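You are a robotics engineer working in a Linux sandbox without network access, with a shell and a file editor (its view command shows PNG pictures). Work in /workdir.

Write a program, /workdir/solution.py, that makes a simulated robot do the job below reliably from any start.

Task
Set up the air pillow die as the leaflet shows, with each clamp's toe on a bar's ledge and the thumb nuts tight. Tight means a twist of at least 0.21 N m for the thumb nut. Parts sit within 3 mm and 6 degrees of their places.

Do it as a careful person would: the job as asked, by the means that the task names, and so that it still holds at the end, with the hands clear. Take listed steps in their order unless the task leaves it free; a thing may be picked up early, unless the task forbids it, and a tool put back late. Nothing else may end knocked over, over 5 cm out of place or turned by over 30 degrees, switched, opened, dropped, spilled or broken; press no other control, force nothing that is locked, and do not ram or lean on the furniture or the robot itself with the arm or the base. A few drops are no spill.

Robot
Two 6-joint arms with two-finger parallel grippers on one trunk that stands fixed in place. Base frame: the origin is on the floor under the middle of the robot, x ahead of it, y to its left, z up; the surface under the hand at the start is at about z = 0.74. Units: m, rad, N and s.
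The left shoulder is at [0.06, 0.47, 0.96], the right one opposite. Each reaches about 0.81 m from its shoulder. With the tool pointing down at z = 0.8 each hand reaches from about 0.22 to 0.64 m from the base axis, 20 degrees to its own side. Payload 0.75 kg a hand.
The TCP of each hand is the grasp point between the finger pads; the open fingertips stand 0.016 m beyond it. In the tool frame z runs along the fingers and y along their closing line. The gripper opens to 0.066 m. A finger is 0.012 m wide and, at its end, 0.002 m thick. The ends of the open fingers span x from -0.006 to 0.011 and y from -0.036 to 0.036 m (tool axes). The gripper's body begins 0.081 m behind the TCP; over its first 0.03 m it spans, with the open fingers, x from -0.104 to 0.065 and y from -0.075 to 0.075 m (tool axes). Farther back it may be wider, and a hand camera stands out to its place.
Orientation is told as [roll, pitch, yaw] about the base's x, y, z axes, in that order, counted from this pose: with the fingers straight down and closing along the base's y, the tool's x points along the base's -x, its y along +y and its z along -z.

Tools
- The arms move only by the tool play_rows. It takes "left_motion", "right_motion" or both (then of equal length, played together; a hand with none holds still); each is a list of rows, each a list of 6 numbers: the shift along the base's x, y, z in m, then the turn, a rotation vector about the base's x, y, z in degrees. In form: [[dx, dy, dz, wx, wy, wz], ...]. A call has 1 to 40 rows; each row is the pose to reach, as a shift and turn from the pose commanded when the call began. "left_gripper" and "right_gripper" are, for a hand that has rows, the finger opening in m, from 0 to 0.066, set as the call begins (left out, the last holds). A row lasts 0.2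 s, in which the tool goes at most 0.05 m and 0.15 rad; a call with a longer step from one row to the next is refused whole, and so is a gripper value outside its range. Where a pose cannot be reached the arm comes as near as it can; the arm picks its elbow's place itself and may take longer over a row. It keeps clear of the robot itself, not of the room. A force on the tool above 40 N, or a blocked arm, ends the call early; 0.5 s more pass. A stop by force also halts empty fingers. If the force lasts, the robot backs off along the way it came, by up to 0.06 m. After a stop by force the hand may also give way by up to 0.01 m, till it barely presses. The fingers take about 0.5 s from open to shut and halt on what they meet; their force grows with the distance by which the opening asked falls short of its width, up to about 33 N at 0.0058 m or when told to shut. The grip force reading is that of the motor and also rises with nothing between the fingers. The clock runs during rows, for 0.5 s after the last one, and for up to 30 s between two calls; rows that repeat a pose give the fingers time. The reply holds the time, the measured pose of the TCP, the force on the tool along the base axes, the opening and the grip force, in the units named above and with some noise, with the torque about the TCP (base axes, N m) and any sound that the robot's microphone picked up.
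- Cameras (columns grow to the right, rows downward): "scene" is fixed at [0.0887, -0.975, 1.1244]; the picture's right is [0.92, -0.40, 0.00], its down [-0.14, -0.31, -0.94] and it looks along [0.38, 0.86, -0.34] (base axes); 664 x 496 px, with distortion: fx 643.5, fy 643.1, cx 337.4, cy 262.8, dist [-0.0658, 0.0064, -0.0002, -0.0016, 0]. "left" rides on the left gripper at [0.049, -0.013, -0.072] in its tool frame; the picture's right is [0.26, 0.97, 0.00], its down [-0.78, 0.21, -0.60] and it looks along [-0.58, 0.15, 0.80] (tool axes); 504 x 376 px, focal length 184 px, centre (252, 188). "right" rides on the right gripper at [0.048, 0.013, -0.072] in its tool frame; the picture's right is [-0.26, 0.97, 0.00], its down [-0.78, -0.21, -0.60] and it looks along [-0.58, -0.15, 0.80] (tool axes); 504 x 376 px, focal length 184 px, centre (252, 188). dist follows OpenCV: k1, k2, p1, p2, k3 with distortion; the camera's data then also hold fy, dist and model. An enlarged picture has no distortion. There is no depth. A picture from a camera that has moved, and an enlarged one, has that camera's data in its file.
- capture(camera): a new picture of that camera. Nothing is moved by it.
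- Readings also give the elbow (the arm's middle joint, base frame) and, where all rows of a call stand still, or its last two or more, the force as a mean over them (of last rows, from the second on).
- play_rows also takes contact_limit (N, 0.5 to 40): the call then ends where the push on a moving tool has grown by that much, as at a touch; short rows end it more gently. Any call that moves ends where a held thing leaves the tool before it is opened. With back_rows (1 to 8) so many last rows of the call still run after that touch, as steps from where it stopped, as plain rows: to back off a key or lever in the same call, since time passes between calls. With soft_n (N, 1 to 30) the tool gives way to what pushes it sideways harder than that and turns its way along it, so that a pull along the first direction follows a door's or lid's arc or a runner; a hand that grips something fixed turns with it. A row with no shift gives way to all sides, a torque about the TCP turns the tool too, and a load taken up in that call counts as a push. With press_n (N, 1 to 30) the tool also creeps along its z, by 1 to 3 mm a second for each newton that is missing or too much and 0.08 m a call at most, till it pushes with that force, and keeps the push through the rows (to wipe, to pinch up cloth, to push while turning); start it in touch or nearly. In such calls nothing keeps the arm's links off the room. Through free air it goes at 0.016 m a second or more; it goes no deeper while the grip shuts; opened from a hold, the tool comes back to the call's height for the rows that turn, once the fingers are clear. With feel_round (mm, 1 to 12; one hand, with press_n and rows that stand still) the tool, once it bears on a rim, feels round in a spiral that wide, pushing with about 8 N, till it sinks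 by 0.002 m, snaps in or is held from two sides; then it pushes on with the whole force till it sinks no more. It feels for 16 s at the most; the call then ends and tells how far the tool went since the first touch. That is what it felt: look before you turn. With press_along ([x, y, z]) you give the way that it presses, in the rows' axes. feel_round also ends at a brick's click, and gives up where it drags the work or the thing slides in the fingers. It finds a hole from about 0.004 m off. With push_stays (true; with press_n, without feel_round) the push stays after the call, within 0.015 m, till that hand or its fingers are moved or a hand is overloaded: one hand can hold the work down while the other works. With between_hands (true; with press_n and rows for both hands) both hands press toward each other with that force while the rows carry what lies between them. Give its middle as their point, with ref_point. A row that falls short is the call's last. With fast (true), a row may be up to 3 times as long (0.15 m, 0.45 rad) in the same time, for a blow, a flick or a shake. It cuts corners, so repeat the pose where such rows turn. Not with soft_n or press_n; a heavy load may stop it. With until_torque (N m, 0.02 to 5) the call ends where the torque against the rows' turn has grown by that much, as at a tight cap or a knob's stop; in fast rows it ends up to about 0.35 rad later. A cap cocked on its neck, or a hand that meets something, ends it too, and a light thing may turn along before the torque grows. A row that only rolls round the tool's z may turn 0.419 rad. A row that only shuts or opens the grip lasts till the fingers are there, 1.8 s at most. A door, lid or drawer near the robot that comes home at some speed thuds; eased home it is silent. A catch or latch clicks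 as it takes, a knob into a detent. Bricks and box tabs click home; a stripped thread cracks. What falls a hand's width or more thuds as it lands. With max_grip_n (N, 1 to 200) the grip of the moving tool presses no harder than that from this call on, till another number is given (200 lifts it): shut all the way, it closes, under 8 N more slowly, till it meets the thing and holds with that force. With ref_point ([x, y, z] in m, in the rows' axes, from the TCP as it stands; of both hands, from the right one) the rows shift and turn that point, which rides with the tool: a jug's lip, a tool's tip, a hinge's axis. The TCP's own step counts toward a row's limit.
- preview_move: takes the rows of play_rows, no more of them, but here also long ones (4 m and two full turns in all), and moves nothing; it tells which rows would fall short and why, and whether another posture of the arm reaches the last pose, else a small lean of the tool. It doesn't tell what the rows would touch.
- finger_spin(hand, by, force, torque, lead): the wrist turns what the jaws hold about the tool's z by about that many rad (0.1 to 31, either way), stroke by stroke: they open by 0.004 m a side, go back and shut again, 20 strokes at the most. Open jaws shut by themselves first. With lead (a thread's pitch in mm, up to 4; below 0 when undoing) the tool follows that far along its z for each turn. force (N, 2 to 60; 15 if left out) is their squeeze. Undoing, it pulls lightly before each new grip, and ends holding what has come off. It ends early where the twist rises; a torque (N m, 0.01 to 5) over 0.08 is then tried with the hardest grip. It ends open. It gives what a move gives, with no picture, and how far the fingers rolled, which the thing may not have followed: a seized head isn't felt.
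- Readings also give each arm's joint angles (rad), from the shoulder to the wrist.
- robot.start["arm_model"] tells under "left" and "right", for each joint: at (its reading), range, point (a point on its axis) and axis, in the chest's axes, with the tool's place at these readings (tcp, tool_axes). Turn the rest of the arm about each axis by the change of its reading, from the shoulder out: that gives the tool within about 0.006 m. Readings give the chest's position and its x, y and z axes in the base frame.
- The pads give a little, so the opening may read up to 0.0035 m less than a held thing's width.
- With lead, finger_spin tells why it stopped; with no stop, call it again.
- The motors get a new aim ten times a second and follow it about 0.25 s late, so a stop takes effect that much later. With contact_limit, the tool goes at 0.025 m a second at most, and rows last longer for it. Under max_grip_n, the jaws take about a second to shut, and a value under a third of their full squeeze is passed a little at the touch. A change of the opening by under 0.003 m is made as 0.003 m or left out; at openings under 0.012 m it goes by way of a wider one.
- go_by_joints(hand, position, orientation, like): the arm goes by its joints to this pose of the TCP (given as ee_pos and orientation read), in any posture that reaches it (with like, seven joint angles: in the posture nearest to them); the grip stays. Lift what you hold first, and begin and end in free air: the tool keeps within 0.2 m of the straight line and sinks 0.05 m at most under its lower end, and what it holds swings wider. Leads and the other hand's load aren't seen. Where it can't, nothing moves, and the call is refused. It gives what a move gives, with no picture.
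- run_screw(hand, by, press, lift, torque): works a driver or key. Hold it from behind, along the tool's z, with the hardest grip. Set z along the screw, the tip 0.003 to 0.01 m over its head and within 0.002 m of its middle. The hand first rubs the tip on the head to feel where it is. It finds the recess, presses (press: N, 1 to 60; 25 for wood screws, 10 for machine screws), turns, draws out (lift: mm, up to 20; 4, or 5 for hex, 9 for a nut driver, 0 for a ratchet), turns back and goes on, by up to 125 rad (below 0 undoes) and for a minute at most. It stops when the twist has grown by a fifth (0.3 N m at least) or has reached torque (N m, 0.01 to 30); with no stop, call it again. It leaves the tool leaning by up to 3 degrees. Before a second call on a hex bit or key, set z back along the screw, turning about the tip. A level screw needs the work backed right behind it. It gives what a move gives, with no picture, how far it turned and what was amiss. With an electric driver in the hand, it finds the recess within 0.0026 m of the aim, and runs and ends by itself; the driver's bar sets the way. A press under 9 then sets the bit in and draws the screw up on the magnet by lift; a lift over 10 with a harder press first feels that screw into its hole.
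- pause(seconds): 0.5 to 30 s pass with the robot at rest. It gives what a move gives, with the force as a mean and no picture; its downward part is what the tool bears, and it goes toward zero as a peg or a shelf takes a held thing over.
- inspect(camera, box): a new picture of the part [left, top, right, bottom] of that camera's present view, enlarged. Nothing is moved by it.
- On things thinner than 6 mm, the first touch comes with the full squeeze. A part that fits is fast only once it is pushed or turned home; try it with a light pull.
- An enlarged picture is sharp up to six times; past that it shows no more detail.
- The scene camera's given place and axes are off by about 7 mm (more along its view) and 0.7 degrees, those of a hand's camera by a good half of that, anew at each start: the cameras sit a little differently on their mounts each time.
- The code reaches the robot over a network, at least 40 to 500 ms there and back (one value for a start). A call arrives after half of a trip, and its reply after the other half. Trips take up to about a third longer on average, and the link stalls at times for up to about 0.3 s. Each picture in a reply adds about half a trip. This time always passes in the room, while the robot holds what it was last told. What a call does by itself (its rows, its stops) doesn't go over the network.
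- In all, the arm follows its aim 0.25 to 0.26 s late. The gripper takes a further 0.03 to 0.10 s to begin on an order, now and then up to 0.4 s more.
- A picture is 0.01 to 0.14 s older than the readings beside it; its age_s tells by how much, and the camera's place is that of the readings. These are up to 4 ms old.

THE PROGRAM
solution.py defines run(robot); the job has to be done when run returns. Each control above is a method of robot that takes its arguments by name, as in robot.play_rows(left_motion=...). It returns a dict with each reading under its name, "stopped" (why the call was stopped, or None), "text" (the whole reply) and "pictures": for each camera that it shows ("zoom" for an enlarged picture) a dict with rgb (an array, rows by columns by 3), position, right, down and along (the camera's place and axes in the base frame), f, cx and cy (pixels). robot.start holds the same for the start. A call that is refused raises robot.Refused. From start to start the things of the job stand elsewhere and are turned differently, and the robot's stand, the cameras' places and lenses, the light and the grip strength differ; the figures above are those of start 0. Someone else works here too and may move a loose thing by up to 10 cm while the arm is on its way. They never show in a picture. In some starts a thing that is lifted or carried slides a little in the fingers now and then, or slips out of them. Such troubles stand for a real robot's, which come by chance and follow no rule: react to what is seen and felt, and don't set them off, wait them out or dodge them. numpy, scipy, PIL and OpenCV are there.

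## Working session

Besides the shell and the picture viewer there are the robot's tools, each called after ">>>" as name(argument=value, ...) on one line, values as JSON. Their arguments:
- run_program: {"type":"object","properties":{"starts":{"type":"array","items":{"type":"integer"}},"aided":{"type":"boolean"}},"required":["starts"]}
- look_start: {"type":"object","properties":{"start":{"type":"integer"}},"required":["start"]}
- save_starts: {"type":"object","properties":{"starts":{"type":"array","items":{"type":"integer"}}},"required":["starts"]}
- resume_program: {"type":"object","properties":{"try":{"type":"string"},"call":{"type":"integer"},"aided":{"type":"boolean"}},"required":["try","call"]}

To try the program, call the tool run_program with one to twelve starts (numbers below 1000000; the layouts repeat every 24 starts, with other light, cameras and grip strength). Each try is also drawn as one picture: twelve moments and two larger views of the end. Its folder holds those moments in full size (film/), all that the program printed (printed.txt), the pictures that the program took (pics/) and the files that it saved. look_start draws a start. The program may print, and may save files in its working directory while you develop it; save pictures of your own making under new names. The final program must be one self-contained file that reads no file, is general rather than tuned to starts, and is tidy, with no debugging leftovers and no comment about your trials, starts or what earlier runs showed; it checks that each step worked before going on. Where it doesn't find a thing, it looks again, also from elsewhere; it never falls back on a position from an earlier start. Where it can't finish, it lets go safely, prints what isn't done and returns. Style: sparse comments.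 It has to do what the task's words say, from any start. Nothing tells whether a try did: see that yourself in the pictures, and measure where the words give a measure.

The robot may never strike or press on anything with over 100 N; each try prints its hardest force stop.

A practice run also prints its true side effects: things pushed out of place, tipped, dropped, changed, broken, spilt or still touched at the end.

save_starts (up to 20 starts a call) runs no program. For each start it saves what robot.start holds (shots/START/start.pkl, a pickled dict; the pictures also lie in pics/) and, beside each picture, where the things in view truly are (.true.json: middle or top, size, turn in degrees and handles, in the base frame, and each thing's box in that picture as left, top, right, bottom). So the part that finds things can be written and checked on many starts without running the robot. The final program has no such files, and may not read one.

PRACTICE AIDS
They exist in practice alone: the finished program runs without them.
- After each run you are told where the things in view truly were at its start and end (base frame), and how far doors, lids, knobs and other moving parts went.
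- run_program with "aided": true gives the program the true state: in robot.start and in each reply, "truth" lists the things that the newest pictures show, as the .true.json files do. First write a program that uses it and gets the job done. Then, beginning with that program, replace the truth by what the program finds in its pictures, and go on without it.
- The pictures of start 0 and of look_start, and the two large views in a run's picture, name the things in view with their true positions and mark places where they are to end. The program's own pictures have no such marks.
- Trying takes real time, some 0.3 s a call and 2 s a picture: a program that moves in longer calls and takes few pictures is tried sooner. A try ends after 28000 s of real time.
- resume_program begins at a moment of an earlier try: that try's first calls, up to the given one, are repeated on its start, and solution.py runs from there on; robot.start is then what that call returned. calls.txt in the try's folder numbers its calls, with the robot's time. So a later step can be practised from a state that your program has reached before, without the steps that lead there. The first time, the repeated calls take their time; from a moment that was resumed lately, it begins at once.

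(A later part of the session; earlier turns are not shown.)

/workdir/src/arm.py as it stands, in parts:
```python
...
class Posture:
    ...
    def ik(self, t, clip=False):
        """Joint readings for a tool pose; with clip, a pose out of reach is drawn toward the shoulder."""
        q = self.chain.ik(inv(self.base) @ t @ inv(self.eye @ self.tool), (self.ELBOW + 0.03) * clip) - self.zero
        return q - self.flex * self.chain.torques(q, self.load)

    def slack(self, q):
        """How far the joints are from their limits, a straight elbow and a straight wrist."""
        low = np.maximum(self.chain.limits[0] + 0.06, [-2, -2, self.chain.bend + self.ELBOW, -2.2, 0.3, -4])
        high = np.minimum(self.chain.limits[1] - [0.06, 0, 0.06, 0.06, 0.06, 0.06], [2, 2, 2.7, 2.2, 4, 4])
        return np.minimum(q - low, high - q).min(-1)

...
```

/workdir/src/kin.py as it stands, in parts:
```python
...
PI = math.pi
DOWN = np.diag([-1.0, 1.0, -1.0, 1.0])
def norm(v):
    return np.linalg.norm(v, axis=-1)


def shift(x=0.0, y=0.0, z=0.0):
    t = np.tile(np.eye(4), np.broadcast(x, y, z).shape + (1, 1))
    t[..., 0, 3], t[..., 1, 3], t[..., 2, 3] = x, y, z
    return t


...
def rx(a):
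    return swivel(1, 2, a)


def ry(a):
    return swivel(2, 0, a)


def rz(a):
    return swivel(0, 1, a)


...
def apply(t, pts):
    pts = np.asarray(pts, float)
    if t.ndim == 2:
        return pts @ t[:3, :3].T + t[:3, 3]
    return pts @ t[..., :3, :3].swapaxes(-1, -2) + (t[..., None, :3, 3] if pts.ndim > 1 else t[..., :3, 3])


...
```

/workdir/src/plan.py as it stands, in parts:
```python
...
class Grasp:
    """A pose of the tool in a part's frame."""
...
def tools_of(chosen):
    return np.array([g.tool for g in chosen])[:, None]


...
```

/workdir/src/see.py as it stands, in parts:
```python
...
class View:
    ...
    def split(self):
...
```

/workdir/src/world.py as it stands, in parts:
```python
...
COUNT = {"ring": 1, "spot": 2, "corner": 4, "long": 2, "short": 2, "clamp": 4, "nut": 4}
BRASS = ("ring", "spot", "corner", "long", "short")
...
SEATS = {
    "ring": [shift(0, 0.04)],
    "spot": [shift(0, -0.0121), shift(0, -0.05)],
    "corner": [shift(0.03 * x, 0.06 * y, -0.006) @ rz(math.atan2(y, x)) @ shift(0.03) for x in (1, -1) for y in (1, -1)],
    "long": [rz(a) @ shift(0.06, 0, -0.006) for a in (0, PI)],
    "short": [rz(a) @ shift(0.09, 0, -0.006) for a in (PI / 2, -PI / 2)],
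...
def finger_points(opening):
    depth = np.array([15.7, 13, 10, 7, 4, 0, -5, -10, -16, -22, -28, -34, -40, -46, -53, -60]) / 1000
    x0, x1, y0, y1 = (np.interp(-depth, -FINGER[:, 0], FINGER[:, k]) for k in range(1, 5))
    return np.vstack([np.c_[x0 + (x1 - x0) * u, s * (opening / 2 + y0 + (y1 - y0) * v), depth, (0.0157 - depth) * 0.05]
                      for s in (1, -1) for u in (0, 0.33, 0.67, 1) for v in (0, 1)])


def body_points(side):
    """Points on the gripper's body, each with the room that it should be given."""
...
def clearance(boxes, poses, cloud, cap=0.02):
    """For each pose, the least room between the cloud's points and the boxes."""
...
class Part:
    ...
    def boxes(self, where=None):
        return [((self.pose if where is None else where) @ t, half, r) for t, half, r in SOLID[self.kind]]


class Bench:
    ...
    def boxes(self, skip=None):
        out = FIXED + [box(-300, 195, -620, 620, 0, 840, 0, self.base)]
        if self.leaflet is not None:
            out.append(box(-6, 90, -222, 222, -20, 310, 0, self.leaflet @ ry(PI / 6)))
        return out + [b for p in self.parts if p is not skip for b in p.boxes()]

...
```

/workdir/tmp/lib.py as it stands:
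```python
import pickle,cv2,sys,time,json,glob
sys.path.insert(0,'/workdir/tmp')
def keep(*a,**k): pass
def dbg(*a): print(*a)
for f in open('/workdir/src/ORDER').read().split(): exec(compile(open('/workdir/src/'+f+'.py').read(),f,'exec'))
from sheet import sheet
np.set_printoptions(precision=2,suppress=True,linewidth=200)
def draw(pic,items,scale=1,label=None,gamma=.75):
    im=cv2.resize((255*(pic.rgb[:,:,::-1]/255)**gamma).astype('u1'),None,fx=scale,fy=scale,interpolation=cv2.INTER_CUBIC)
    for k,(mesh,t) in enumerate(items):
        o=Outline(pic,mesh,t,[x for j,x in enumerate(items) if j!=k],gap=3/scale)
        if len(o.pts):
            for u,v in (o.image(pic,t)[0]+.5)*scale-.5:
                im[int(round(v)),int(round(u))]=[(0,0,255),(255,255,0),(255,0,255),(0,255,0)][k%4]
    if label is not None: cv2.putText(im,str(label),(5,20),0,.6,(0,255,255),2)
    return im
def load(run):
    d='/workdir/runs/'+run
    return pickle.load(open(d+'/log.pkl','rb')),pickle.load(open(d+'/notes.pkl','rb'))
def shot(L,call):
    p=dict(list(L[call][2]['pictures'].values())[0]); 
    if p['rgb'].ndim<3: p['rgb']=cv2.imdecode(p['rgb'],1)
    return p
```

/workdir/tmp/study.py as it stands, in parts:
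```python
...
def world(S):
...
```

View /workdir/tmp/a.png

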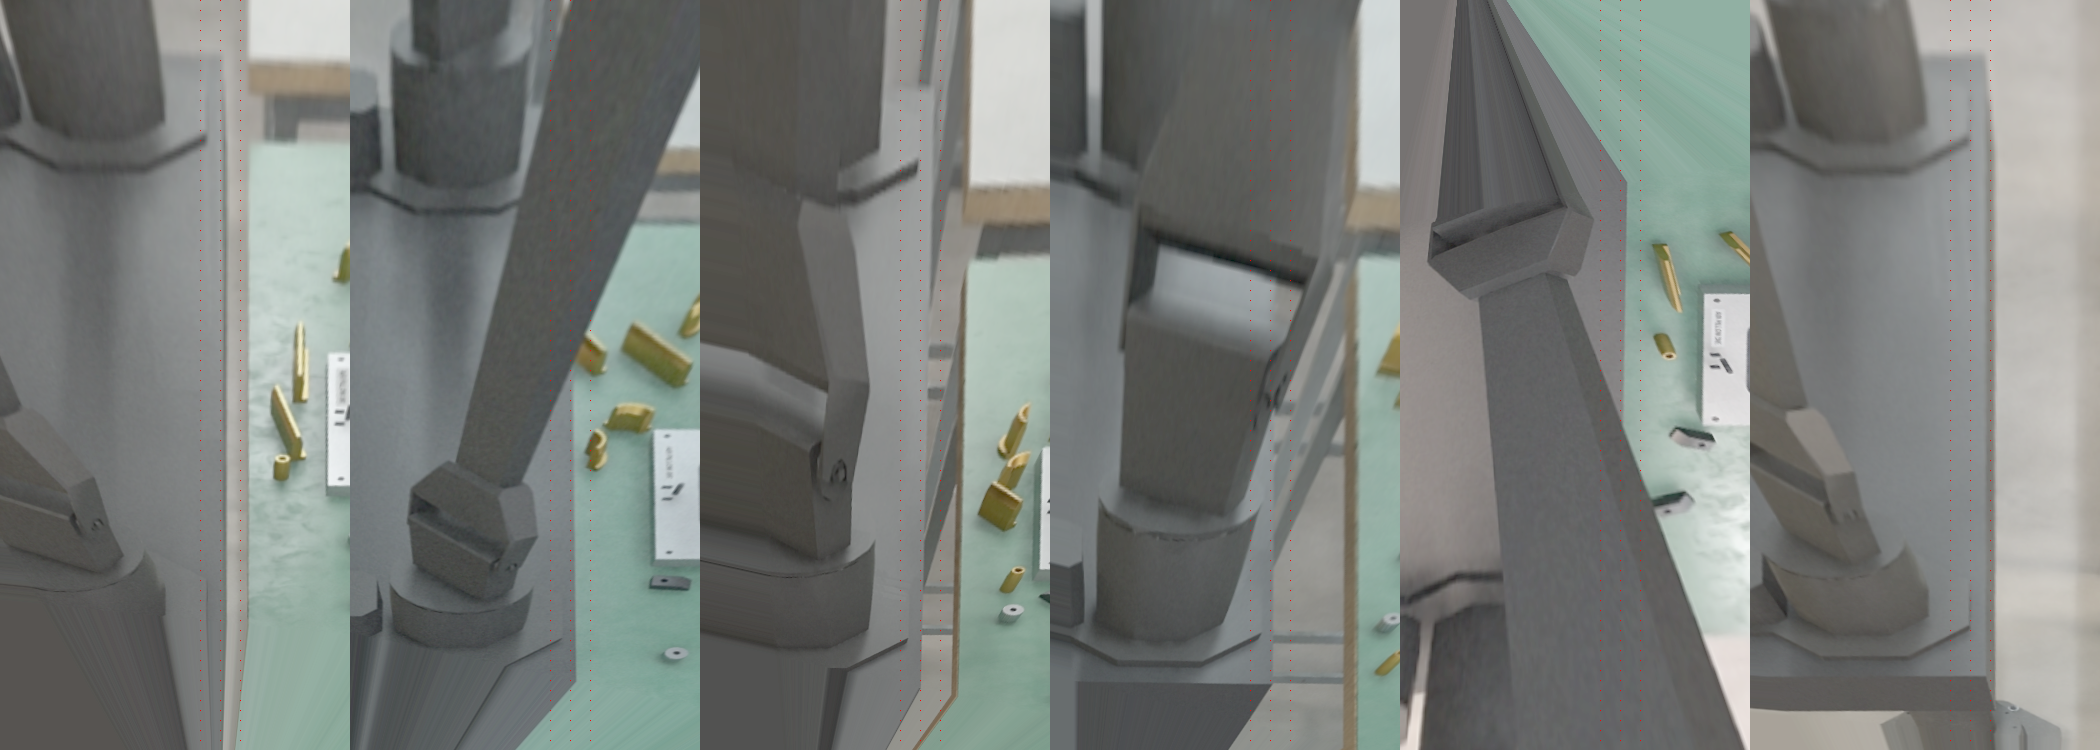

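```bash
cd /workdir; sed -i 's/box(-300, 195, -620, 620, 0, 840, 0, self.base)/box(-300, 178, -620, 620, 0, 834, 0, self.base)/' src/world.py; cat > tmp/far.py <<'E'
exec(open('/workdir/tmp/study.py').read().split("if __name__")[0])
for S in (9,17,2):
    bench,arms,X,Y=world(S); bench.parts=[]
    for k in COUNT:
        for s in SEATS[k]:
            if k!='nut': p=Part(k,s); p.seat=s; bench.parts.append(p)
    seat=SEATS['nut'][0]; arm=min(arms,key=lambda a:norm((seat[:3,3]-a.shoulder)[:2]))
    d=(seat[:3,3]-arm.shoulder)[:2]; az=math.atan2(d[1],d[0]); print(S,arm.hand,norm(d),math.degrees(az))
    fp,bp=finger_points(.035),body_points(arm.side)
    for tilt in (43,46,48,50,53):
      for al in (0,2,4):
        g=Grasp('nut',math.radians(tilt),al/1000)
        a=az+PI+np.radians(np.arange(-24,25,4)); tools=seat@rz(a)@g.tool
        s=arm.slack(arm.ik(tools)); 
        print(tilt,al,'slack',np.round(s*1000).astype(int).clip(-99),'fing',np.round(clearance(bench.boxes(),tools,fp)*1000).astype(int),'body',np.round(clearance(bench.boxes(),tools,bp)*1000).astype(int))
E
python tmp/far.py
```

```text
9 left 0.742142870342362 -34.44808526295405
43 0 slack [-99 -99 -99 -99 -99 -99 -99 -99 -99 -99 -99 -99 -99] fing [3 3 4 3 3 4 4 4 4 5 5 6 6] body [20 20 20 20 20 20 20 20 20 20 20 20 20]
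43 2 slack [-99 -99 -99 -99 -99 -99 -99 -99 -99 -99 -99 -99 -99] fing [3 3 3 3 4 4 4 5 5 5 6 6 6] body [20 20 20 20 20 20 20 20 20 20 20 20 20]
43 4 slack [-99 -99 -99 -99 -99 -99 -99 -99 -99 -99 -99 -99 -99] fing [3 3 3 3 3 3 4 4 4 5 5 6 6] body [20 20 20 20 20 20 20 20 20 20 20 20 20]
46 0 slack [-99 -99 -99 -99 -99 -99 -99 -99 -99 -99 -99 -99 -99] fing [3 3 3 3 3 4 4 4 5 5 5 6 6] body [20 20 20 20 20 20 20 20 20 20 20 20 20]
46 2 slack [-99 -99 -99 -99 -99 -99 -99 -99 -99 -99 -99 -99 -99] fing [3 3 3 3 4 4 4 5 5 5 6 6 6] body [20 20 20 20 20 20 20 20 20 20 20 20 20]
46 4 slack [-99 -99 -99 -99 -99 -99 -99 -99 -99 -99 -99 -99 -99] fing [3 3 3 3 3 3 4 4 4 5 5 6 6] body [20 20 20 20 20 20 20 20 20 20 20 20 20]
48 0 slack [-99 -99 -99 -99 -99 -99 -99 -99 -99 -99 -99 -99 -99] fing [3 3 3 3 3 4 4 4 5 5 5 6 6] body [20 20 20 20 20 20 20 20 20 20 20 20 20]
48 2 slack [-99 -99 -99 -99 -99 -99 -99 -99 -99 -99 -99 -99 -99] fing [3 3 3 3 4 4 4 4 5 5 6 6 6] body [20 20 20 20 20 20 20 20 20 20 20 20 20]
48 4 slack [-99 -99 -99 -99 -99 -99 -99 -99 -99 -99 -99 -99 -99] fing [3 3 3 3 3 3 4 4 4 5 5 6 6] body [20 20 20 20 20 20 20 20 20 20 20 20 20]
50 0 slack [-99 -99 -99 -99 -99 -99 -99 -99 -99 -99 -99 -99 -99] fing [3 3 3 3 3 4 4 4 5 5 5 6 6] body [20 20 20 20 20 20 20 20 20 20 20 20 20]
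50 2 slack [-99 -99 -99 -99 -99 -99 -99 -99 -99 -99 -99 -99 -99] fing [3 3 3 3 3 4 4 4 5 5 6 6 6] body [20 20 20 20 20 20 20 20 20 20 20 20 20]
50 4 slack [-99 -99 -99 -99 -99 -99 -99 -99 -99 -99 -99 -99 -99] fing [3 3 3 3 3 3 4 4 4 5 5 5 6] body [20 20 20 20 20 20 20 20 20 20 20 20 20]
53 0 slack [-99 -99 -99 -99 -99 -99 -99 -99 -99 -99 -99 -99 -99] fing [3 3 3 3 3 4 4 4 5 5 6 6 6] body [20 20 20 20 20 20 20 20 20 16 12 10  9]
53 2 slack [-99 -99 -99 -99 -99 -99 -99 -99 -99 -99 -99 -99 -99] fing [3 3 3 3 3 4 4 4 5 5 6 6 6] body [20 20 20 20 20 20 20 20 20 17 14 12 10]
53 4 slack [-99 -99 -99 -99 -99 -99 -99 -99 -99 -99 -99 -99 -99] fing [3 3 3 3 3 3 4 4 4 5 5 5 6] body [20 20 20 20 20 20 20 20 20 19 16 14 12]
17 right 0.7421735713429843 34.46518457391251
43 0 slack [-99 -99 -99 -99 -99 -99 -99 -99 -99 -99 -99 -99 -99] fing [6 6 5 5 4 4 4 4 3 3 4 3 3] body [ 7  7  7  7  8 10 12 14 17 20 20 20 20]
43 2 slack [-99 -99 -99 -99 -99 -99 -99 -99 -99 -99 -99 -99 -99] fing [6 6 6 5 5 5 4 4 4 3 3 3 3] body [ 9  9  9  9 10 11 13 16 19 20 20 20 20]
43 4 slack [-99 -99 -99 -99 -99 -99 -99 -99 -99 -99 -99 -99 -99] fing [6 6 5 5 4 4 4 3 3 3 3 3 3] body [11 11 10 11 12 13 15 17 20 20 20 20 20]
46 0 slack [-99 -99 -99 -99 -99 -99 -99 -99 -99 -99 -99 -99 -99] fing [6 6 5 5 5 4 4 4 3 3 3 3 3] body [-5 -4 -2  1  4  6  8 10 13 17 20 20 20]
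46 2 slack [-99 -99 -99 -99 -99 -99 -99 -99 -99 -99 -99 -99 -99] fing [6 6 6 5 5 5 4 4 4 3 3 3 3] body [-4 -2  0  3  6  7  9 12 15 18 20 20 20]
46 4 slack [-99 -99 -99 -99 -99 -99 -99 -99 -99 -99 -99 -99 -99] fing [6 6 5 5 4 4 4 3 3 3 3 3 3] body [-2 -1  2  4  7  9 11 13 16 19 20 20 20]
48 0 slack [-99 -99 -99 -99 -99 -99 -99 -99 -99 -99 -99 -99 -99] fing [6 6 5 5 5 4 4 4 3 3 3 3 3] body [-14 -12 -10  -7  -3   1   5   8  11  14  18  20  20]
48 2 slack [-99 -99 -99 -99 -99 -99 -99 -99 -99 -99 -99 -99 -99] fing [6 6 6 5 5 4 4 4 4 3 3 3 3] body [-12 -11  -8  -5  -2   3   7   9  12  15  19  20  20]
48 4 slack [-99 -99 -99 -99 -99 -99 -99 -99 -99 -99 -99 -99 -99] fing [6 6 5 5 4 4 4 3 3 3 3 3 3] body [-10  -9  -7  -4   0   4   8  10  13  17  20  20  20]
50 0 slack [-99 -99 -99 -99 -99 -99 -99 -99 -99 -99 -99 -99 -99] fing [6 6 5 5 5 4 4 4 3 3 3 3 3] body [-22 -21 -18 -15 -11  -7  -1   5   8  12  16  20  20]
50 2 slack [-99 -99 -99 -99 -99 -99 -99 -99 -99 -99 -99 -99 -99] fing [6 6 6 5 5 4 4 4 3 3 3 3 3] body [-20 -19 -17 -14 -10  -5   0   6   9  13  17  20  20]
50 4 slack [-99 -99 -99 -99 -99 -99 -99 -99 -99 -99 -99 -99 -99] fing [6 5 5 5 4 4 4 3 3 3 3 3 3] body [-19 -17 -15 -12  -8  -4   2   7  11  14  18  20  20]
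53 0 slack [-99 -99 -99 -99 -99 -99 -99 -99 -99 -99 -99 -99 -99] fing [6 6 6 5 5 4 4 4 3 3 3 3 3] body [-34 -33 -30 -27 -23 -18 -13  -7   0   8  12  16  19]
53 2 slack [-99 -99 -99 -99 -99 -99 -99 -99 -99 -99 -99 -99 -99] fing [6 6 6 5 5 4 4 4 3 3 3 3 3] body [-33 -31 -29 -26 -22 -17 -11  -5   2   9  13  18  20]
53 4 slack [-99 -99 -99 -99 -99 -99 -99 -99 -99 -99 -99 -99 -99] fing [6 5 5 5 4 4 4 3 3 3 3 3 3] body [-31 -29 -27 -24 -20 -15 -10  -4   3  11  14  19  20]
2 left 0.7326281457874794 -39.90570342568244
43 0 slack [-99 -99 -99 -99 -99 -99 -99 -99 -99 -99 -99 -99 -99] fing [3 3 3 3 3 3 3 4 4 4 5 5 6] body [20 20 20 20 20 20 20 20 20 20 20 20 20]
43 2 slack [-99 -99 -99 -99 -99 -99 -99 -99 -99 -99 -99 -99 -99] fing [3 3 3 3 3 4 4 4 4 5 5 6 6] body [20 20 20 20 20 20 20 20 20 20 20 20 20]
43 4 slack [-99 -99 -99 -99 -99 -99 -99 -99 -99 -99 -99 -99 -99] fing [3 3 3 3 3 3 3 4 4 4 5 5 5] body [20 20 20 20 20 20 20 20 20 20 20 20 20]
46 0 slack [-99 -99 -99 -99 -99 -99 -99 -99 -99 -99 -99 -99 -99] fing [3 3 3 3 3 3 3 4 4 4 5 5 6] body [20 20 20 20 20 20 20 20 20 20 20 20 20]
46 2 slack [-99 -99 -99 -99 -99 -99 -99 -99 -99 -99 -99 -99 -99] fing [3 3 3 3 3 3 4 4 4 5 5 6 6] body [20 20 20 20 20 20 20 20 20 20 20 20 20]
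46 4 slack [-99 -99 -99 -99 -99 -99 -99 -99 -99 -99 -99 -99 -99] fing [3 3 3 3 3 3 3 4 4 4 5 5 5] body [20 20 20 20 20 20 20 20 20 20 20 20 20]
48 0 slack [-99 -99 -99 -99 -99 -99 -99 -99 -99 -99 -99 -99 -99] fing [3 3 3 3 3 3 3 4 4 4 5 5 6] body [20 20 20 20 20 20 20 20 20 20 19 17 14]
48 2 slack [-99 -99 -99 -99 -99 -99 -99 -99 -99 -99 -99 -99 -99] fing [3 3 3 3 3 3 4 4 4 5 5 5 6] body [20 20 20 20 20 20 20 20 20 20 20 18 16]
48 4 slack [-99 -99 -99 -99 -99 -99 -99 -99 -99 -99 -99 -99 -99] fing [3 3 3 3 3 3 3 4 4 4 5 5 5] body [20 20 20 20 20 20 20 20 20 20 20 20 18]
50 0 slack [-99 -99 -99 -99 -99 -99 -99 -99 -99 -99 -99 -99 -99] fing [3 3 3 3 3 3 4 4 4 4 5 5 6] body [20 20 20 20 20 20 20 20 19 15 11  8  6]
50 2 slack [-99 -99 -99 -99 -99 -99 -99 -99 -99 -99 -99 -99 -99] fing [3 3 3 3 3 3 4 4 4 5 5 5 6] body [20 20 20 20 20 20 20 20 20 17 13 10  8]
50 4 slack [-99 -99 -99 -99 -99 -99 -99 -99 -99 -99 -99 -99 -99] fing [3 3 3 3 3 3 3 4 4 4 5 5 5] body [20 20 20 20 20 20 20 20 20 18 15 12 10]
53 0 slack [-99 -99 -99 -99 -99 -99 -99 -99 -99 -99 -99 -99 -99] fing [3 3 3 3 3 3 4 4 4 5 5 5 6] body [20 20 20 20 20 20 19 13  8  3 -1 -4 -6]
53 2 slack [-99 -99 -99 -99 -99 -99 -99 -99 -99 -99 -99 -99 -99] fing [3 3 3 3 3 3 4 4 4 5 5 5 6] body [20 20 20 20 20 20 20 15  9  5  1 -2 -4]
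53 4 slack [-99 -99 -99 -99 -99 -99 -99 -99 -99 -99 -99 -99 -99] fing [3 3 3 3 3 3 3 3 4 4 4 5 5] body [20 20 20 20 20 20 20 16 11  6  3 -1 -3]
```

```bash
cd /workdir; sed -i 's/a=az+PI+/a=az+/; s/for al in (0,2,4)/for al in (-2,0,2)/; s/for S in (9,17,2)/for S in (9,2)/; s/(43,46,48,50,53)/(43,46,48,50)/' tmp/far.py; python tmp/far.py
```

```text
9 left 0.742142870342362 -34.44808526295405
43 -2 slack [-99 -99 -99 -86 -59 -44 -40 -44 -59 -86 -99 -99 -99] fing [1 1 1 1 1 1 1 2 2 3 4 5 5] body [9 9 9 9 9 9 9 9 9 9 9 9 9]
43 0 slack [-99 -99 -99 -99 -83 -67 -61 -67 -83 -99 -99 -99 -99] fing [1 1 1 1 2 2 2 3 4 5 5 5 6] body [9 9 9 9 9 9 9 9 9 9 9 9 9]
43 2 slack [-99 -99 -99 -99 -99 -94 -87 -94 -99 -99 -99 -99 -99] fing [2 2 2 2 2 3 3 4 5 5 5 6 6] body [9 9 9 9 9 9 9 9 9 9 9 9 9]
46 -2 slack [-99 -97 -50 -21  -2   8  12   8  -2 -21 -50 -97 -99] fing [0 0 0 0 0 0 0 1 1 2 3 3 4] body [3 3 3 4 3 3 3 3 3 3 3 3 3]
46 0 slack [-99 -99 -70 -38 -18  -7  -3  -7 -18 -38 -70 -99 -99] fing [0 0 0 0 0 1 1 2 3 3 3 4 5] body [3 3 3 4 3 3 3 3 3 3 3 3 3]
46 2 slack [-99 -99 -93 -56 -35 -23 -19 -23 -35 -56 -93 -99 -99] fing [1 1 1 1 1 2 2 3 3 3 4 5 6] body [3 3 4 3 3 3 3 3 3 3 3 3 3]
48 -2 slack [-99 -56 -19   6  22  32  35  32  22   6 -19 -56 -99] fing [0 0 0 0 0 0 0 0 0 2 2 2 3] body [-1 -1 -1  1 -1 -1 -1 -1 -1 -1 -1 -1  0]
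48 0 slack [-99 -75 -35  -8   9  19  22  19   9  -8 -35 -75 -99] fing [0 0 0 0 0 0 0 1 2 2 2 3 4] body [-1 -1  0  0 -1 -1 -1 -1 -1 -1 -1 -1 -1]
48 2 slack [-99 -97 -52 -23  -5   5   8   5  -5 -23 -52 -97 -99] fing [0 0 0 0 1 1 2 2 2 2 3 4 5] body [-1 -1  1  0 -1 -1 -1 -1 -1 -1 -1 -1 -1]
50 -2 slack [-78 -30   3  25  41  40  29  40  41  25   3 -30 -78] fing [-1 -1 -1 -1 -1 -1 -1 -1  0  1  1  1  2] body [-5 -4 -3 -2 -5 -5 -5 -5 -5 -5 -5 -5 -3]
50 0 slack [-98 -45 -10  13  29  38  41  38  29  13 -10 -45 -98] fing [-1 -1 -1 -1 -1 -1  0  1  1  1  1  2  3] body [-5 -5 -2 -3 -5 -5 -5 -5 -5 -5 -5 -5 -3]
50 2 slack [-99 -61 -25   0  16  26  29  26  16   0 -25 -61 -99] fing [-1 -1 -1  0  0  1  1  1  1  1  2  3  4] body [-5 -5  0 -3 -5 -5 -5 -5 -5 -5 -5 -5 -3]
2 left 0.7326281457874794 -39.90570342568244
43 -2 slack [-99 -52 -15  10  26  35  38  35  26  10 -15 -52 -99] fing [1 1 1 1 1 1 1 1 2 2 3 4 5] body [9 9 9 9 9 9 9 9 9 9 9 9 9]
43 0 slack [-99 -74 -32  -6  11  21  24  21  11  -6 -32 -74 -99] fing [2 1 1 1 1 1 2 2 2 3 4 5 5] body [9 9 9 9 9 9 9 9 9 9 9 9 9]
43 2 slack [-99 -99 -52 -23  -4   6   9   6  -4 -23 -52 -99 -99] fing [2 2 2 2 2 2 2 3 4 5 5 5 6] body [9 9 9 9 9 9 9 9 9 9 9 9 9]
46 -2 slack [-45  -3  27  47  61  70  72  70  61  47  27  -3 -45] fing [0 0 0 0 0 0 0 0 0 1 2 3 3] body [3 3 3 3 4 3 3 3 3 3 3 3 3]
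46 0 slack [-62 -17  14  35  50  58  61  58  50  35  14 -17 -62] fing [0 0 0 0 0 0 0 1 1 2 3 3 4] body [3 3 3 3 5 3 3 3 3 3 3 3 3]
46 2 slack [-82 -33   0  22  37  46  49  46  37  22   0 -33 -82] fing [1 1 1 1 1 1 1 2 3 3 3 4 4] body [3 3 3 3 4 3 3 3 3 3 3 3 3]
48 -2 slack [-18  19  46  65  79  55  45  55  79  65  46  19 -18] fing [0 0 0 0 0 0 0 0 0 0 1 2 2] body [-1 -1 -1 -1  1 -1 -1 -1 -1 -1 -1 -1 -1]
48 0 slack [-32   7  35  54  68  66  56  66  68  54  35   7 -32] fing [0 0 0 0 0 0 0 0 1 2 2 2 3] body [-1 -1 -1 -1  2 -1 -1 -1 -1 -1 -1 -1 -1]
48 2 slack [-47  -6  23  43  57  65  67  65  57  43  23  -6 -47] fing [0 0 0 0 0 0 1 2 2 2 2 3 3] body [-1 -1 -1 -1  2 -1 -1 -1 -1 -1 -1 -1 -1]
50 -2 slack [  1  35  61  76  24 -11 -24 -11  24  76  61  35   1] fing [-1 -1 -1 -1 -1 -1 -1 -1 -1  0  1  1  1] body [-4 -5 -4 -5  0 -4 -5 -5 -5 -5 -5 -5 -5]
50 0 slack [-11  24  50  69  33  -1 -14  -1  33  69  50  24 -11] fing [-1 -1 -1 -1 -1 -1 -1  0  0  1  1  1  1] body [-4 -4 -3 -4  0 -5 -5 -5 -5 -5 -5 -5 -5]
50 2 slack [-24  13  40  59  43   9  -3   9  43  59  40  13 -24] fing [ 0  0 -1 -1  0  0  1  1  1  1  1  2  2] body [-5 -5 -5 -3  0 -5 -5 -5 -5 -5 -5 -5 -5]
```

```bash
cd /workdir; cat > tmp/far2.py <<'E'
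exec(open('/workdir/tmp/study.py').read().split("if __name__")[0])
for S in (9,17,2,5,10):
    bench,arms,X,Y=world(S); bench.parts=[]
    for k in BRASS:
        for s in SEATS[k]:
            p=Part(k,s); p.seat=s; bench.parts.append(p)
    seat=SEATS['clamp'][0]; arm=min(arms,key=lambda a:norm((seat[:3,3]-a.shoulder)[:2])); sd=arm.side
    cloud=np.vstack([finger_points(.029),body_points(arm.side)])
    gs=[Grasp('clamp',math.radians(t),a/1000) for t in (25,31,34,36,38,40,43,46,48) for a in (-15,-12,-9,-6,-3,0,3)]; T=tools_of(gs)[:,0]
    print(S,arm.hand,(X,Y))
    for h,lean,yaw in [(h,l,y) for h,ls in((4.5,(0,)),(7,(0,6)),(12,(0,6,10,13,16,19,22,25))) for l in ls for y in ((0,10,15,20,25,30) if l==0 else (0,3))]:
        tools=seat@shift(z=h/1000)@rz(-sd*math.radians(yaw))@rx(-sd*math.radians(lean))@T
        s=arm.slack(arm.ik(tools)); c=clearance(bench.boxes(),tools,cloud); sc=np.where(s>.01,c,-1); k=sc.argmax()
        if sc[k]>-.001: print('  h',h,'lean',lean,'yaw',yaw,'room %.1f slack %.0f tilt %.0f along %.0f'%(c[k]*1000,s[k]*1000,math.degrees(gs[k].tilt),gs[k].along*1000))
E
python tmp/far2.py | awk '{printf "%s%s", $0, (NR%2?" |":"\n")}'
```

```text
9 left (0.57, 0.05) |  h 12 lean 0 yaw 15 room -0.2 slack 21 tilt 48 along -12
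  h 12 lean 0 yaw 20 room 0.8 slack 17 tilt 46 along -9 |  h 12 lean 0 yaw 25 room 0.8 slack 41 tilt 46 along -9
  h 12 lean 0 yaw 30 room 1.3 slack 16 tilt 46 along -3 |17 right (0.57, -0.05)
  h 12 lean 0 yaw 15 room 0.0 slack 23 tilt 48 along -12 |  h 12 lean 0 yaw 20 room 0.8 slack 18 tilt 46 along -9
  h 12 lean 0 yaw 25 room 0.8 slack 43 tilt 46 along -9 |  h 12 lean 0 yaw 30 room 1.3 slack 17 tilt 46 along -3
2 left (0.52, 0) |  h 7 lean 0 yaw 25 room -0.9 slack 13 tilt 43 along -6
  h 7 lean 0 yaw 30 room 0.2 slack 17 tilt 43 along -3 |  h 12 lean 0 yaw 15 room 0.5 slack 16 tilt 46 along -12
  h 12 lean 0 yaw 20 room 1.1 slack 25 tilt 46 along -6 |  h 12 lean 0 yaw 25 room 3.6 slack 21 tilt 46 along 0
  h 12 lean 0 yaw 30 room 3.6 slack 26 tilt 46 along 3 |  h 12 lean 16 yaw 3 room 0.0 slack 14 tilt 40 along -9
  h 12 lean 19 yaw 3 room 1.3 slack 16 tilt 38 along -6 |  h 12 lean 22 yaw 0 room -0.2 slack 20 tilt 36 along -6
  h 12 lean 22 yaw 3 room 1.2 slack 11 tilt 34 along -6 |  h 12 lean 25 yaw 0 room -0.3 slack 22 tilt 36 along 0
  h 12 lean 25 yaw 3 room 0.9 slack 27 tilt 34 along -3 |5 left (0.52, 0.05)
  h 4.5 lean 0 yaw 0 room 1.0 slack 13 tilt 43 along -6 |  h 4.5 lean 0 yaw 10 room 3.9 slack 33 tilt 38 along 0
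  h 4.5 lean 0 yaw 15 room 3.6 slack 43 tilt 36 along 0 |  h 4.5 lean 0 yaw 20 room 2.9 slack 39 tilt 34 along 0
  h 4.5 lean 0 yaw 25 room 2.8 slack 23 tilt 31 along -3 |  h 4.5 lean 0 yaw 30 room 2.8 slack 38 tilt 31 along -3
  h 7 lean 0 yaw 0 room 3.1 slack 19 tilt 43 along -6 |  h 7 lean 0 yaw 10 room 6.3 slack 38 tilt 38 along 0
  h 7 lean 0 yaw 15 room 5.8 slack 11 tilt 34 along 0 |  h 7 lean 0 yaw 20 room 5.3 slack 43 tilt 34 along 0
  h 7 lean 0 yaw 25 room 5.2 slack 44 tilt 34 along 3 |  h 7 lean 0 yaw 30 room 5.2 slack 17 tilt 31 along 0
  h 7 lean 6 yaw 0 room 5.9 slack 28 tilt 38 along 0 |  h 7 lean 6 yaw 3 room 7.3 slack 21 tilt 34 along -3
  h 12 lean 0 yaw 0 room 8.4 slack 13 tilt 43 along -3 |  h 12 lean 0 yaw 10 room 10.5 slack 16 tilt 36 along 0
  h 12 lean 0 yaw 15 room 10.5 slack 20 tilt 34 along 0 |  h 12 lean 0 yaw 20 room 10.2 slack 30 tilt 34 along 3
  h 12 lean 0 yaw 25 room 10.2 slack 53 tilt 34 along 3 |  h 12 lean 0 yaw 30 room 9.6 slack 67 tilt 34 along 3
  h 12 lean 6 yaw 0 room 10.1 slack 12 tilt 36 along 0 |  h 12 lean 6 yaw 3 room 10.4 slack 57 tilt 36 along -3
  h 12 lean 10 yaw 0 room 10.1 slack 26 tilt 31 along -3 |  h 12 lean 10 yaw 3 room 10.1 slack 45 tilt 31 along -3
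  h 12 lean 13 yaw 0 room 9.2 slack 55 tilt 31 along 0 |  h 12 lean 13 yaw 3 room 10.0 slack 83 tilt 31 along -3
  h 12 lean 16 yaw 0 room 9.4 slack 22 tilt 25 along -3 |  h 12 lean 16 yaw 3 room 9.4 slack 47 tilt 25 along -6
  h 12 lean 19 yaw 0 room 8.6 slack 66 tilt 25 along -3 |  h 12 lean 19 yaw 3 room 8.6 slack 83 tilt 25 along -6
  h 12 lean 22 yaw 0 room 7.1 slack 99 tilt 25 along -3 |  h 12 lean 22 yaw 3 room 7.6 slack 95 tilt 25 along -3
  h 12 lean 25 yaw 0 room 6.0 slack 111 tilt 25 along 0 |  h 12 lean 25 yaw 3 room 6.4 slack 118 tilt 25 along -3
10 right (0.47, 0) |  h 4.5 lean 0 yaw 10 room 3.9 slack 27 tilt 38 along 0
  h 4.5 lean 0 yaw 15 room 3.7 slack 16 tilt 34 along 0 |  h 4.5 lean 0 yaw 20 room 3.2 slack 20 tilt 31 along -3
  h 4.5 lean 0 yaw 25 room 2.8 slack 51 tilt 31 along -3 |  h 4.5 lean 0 yaw 30 room 2.8 slack 71 tilt 31 along -3
  h 7 lean 0 yaw 0 room 0.2 slack 12 tilt 43 along -12 |  h 7 lean 0 yaw 10 room 6.3 slack 32 tilt 38 along 0
  h 7 lean 0 yaw 15 room 5.8 slack 20 tilt 34 along 0 |  h 7 lean 0 yaw 20 room 5.6 slack 24 tilt 31 along -3
  h 7 lean 0 yaw 25 room 5.2 slack 33 tilt 31 along 0 |  h 7 lean 0 yaw 30 room 5.2 slack 55 tilt 31 along 0
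  h 7 lean 6 yaw 0 room 5.9 slack 18 tilt 38 along 0 |  h 7 lean 6 yaw 3 room 7.3 slack 23 tilt 34 along -3
  h 12 lean 0 yaw 0 room 3.8 slack 28 tilt 46 along -9 |  h 12 lean 0 yaw 10 room 10.5 slack 13 tilt 36 along 0
  h 12 lean 0 yaw 15 room 10.5 slack 29 tilt 34 along 0 |  h 12 lean 0 yaw 20 room 10.2 slack 48 tilt 34 along 3
  h 12 lean 0 yaw 25 room 10.2 slack 17 tilt 31 along 3 |  h 12 lean 0 yaw 30 room 10.2 slack 41 tilt 31 along 3
  h 12 lean 6 yaw 0 room 9.8 slack 28 tilt 38 along 0 |  h 12 lean 6 yaw 3 room 10.4 slack 55 tilt 36 along -3
  h 12 lean 10 yaw 0 room 10.1 slack 39 tilt 31 along -3 |  h 12 lean 10 yaw 3 room 10.1 slack 61 tilt 31 along -3
  h 12 lean 13 yaw 0 room 10.2 slack 26 tilt 25 along -6 |  h 12 lean 13 yaw 3 room 10.2 slack 41 tilt 25 along -6
  h 12 lean 16 yaw 0 room 9.4 slack 64 tilt 25 along -3 |  h 12 lean 16 yaw 3 room 9.4 slack 88 tilt 25 along -6
  h 12 lean 19 yaw 0 room 8.6 slack 106 tilt 25 along -3 |  h 12 lean 19 yaw 3 room 8.6 slack 124 tilt 25 along -6
  h 12 lean 22 yaw 0 room 7.1 slack 139 tilt 25 along -3 |  h 12 lean 22 yaw 3 room 7.6 slack 140 tilt 25 along -3
  h 12 lean 25 yaw 0 room 6.0 slack 154 tilt 25 along 0 |  h 12 lean 25 yaw 3 room 6.4 slack 163 tilt 25 along -3
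```

```bash
cd /workdir; cat > tmp/far3.py <<'E'
exec(open('/workdir/tmp/study.py').read().split("if __name__")[0])
for S in (9,17,2):
    bench,arms,X,Y=world(S); bench.parts=[]
    for k in BRASS:
        for s in SEATS[k]:
            p=Part(k,s); p.seat=s; bench.parts.append(p)
    seat=SEATS['clamp'][0]; arm=min(arms,key=lambda a:norm((seat[:3,3]-a.shoulder)[:2])); sd=arm.side
    fp=finger_points(0); cloud=np.vstack([fp,body_points(arm.side)])
    print(S,arm.hand,(X,Y))
    az,th,ro=np.radians(np.array(list(itertools.product(range(10,81,5),range(24,51,2),(-30,-15,0,15,30,180)))).T)
    R=rz(-sd*az)@ry(-th)@DOWN@rz(ro)
    pts=apply(R,fp[:,:3])
    for low in (3,5):
      for x in (-26,-22,-18,-14,-10):
        z=low/1000-pts[...,2].min(1); inside=pts[...,2]+z[:,None]<.0095
        k=np.where(inside,sd*pts[...,1],9).argmin(1); tip=pts[np.arange(len(k)),k]
        tools=seat@shift(x/1000-tip[:,0],sd*.0119-tip[:,1],z)@R
        s=arm.slack(arm.ik(tools)); c=np.minimum(clearance(bench.boxes(),tools,cloud),clearance(bench.boxes(),shift(0,sd*.012)@tools,cloud)); sc=np.where(s>.02,c,-1); k=sc.argmax()
        if sc[k]>-.01: print('  low',low,'x',x,'room %.1f slack %.0f'%(c[k]*1000,s[k]*1000),np.degrees([az[k],th[k],ro[k]]),'tipz %.1f'%((tip[k,2]+z[k])*1000))
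E
python tmp/far3.py
```

```text
9 left (0.57, 0.05)
  low 3 x -26 room -3.3 slack 23 [ 25.  38. -30.] tipz 8.7
  low 3 x -22 room -3.4 slack 57 [ 25.  44. -15.] tipz 9.4
  low 3 x -18 room -2.1 slack 26 [ 25.  42. -15.] tipz 7.5
  low 3 x -14 room -2.5 slack 22 [ 50.  42. -30.] tipz 8.0
  low 3 x -10 room -2.1 slack 45 [ 30.  42. -15.] tipz 7.9
  low 5 x -26 room -3.7 slack 73 [ 50.  42. -15.] tipz 7.7
  low 5 x -22 room -2.8 slack 21 [ 55.  42. -30.] tipz 8.0
  low 5 x -18 room -1.2 slack 32 [ 50.  42. -30.] tipz 8.0
  low 5 x -14 room -0.1 slack 21 [ 25.  42. -15.] tipz 7.5
  low 5 x -10 room -0.1 slack 34 [ 30.  42. -15.] tipz 7.7Traceback (most recent call last):
  File "/workdir/tmp/far3.py", line 3, in <module>
    bench,arms,X,Y=world(S); bench.parts=[]
                   ~~~~~^^^
  File "<string>", line 8, in world
TypeError: 'numpy.ndarray' object is not callable
```

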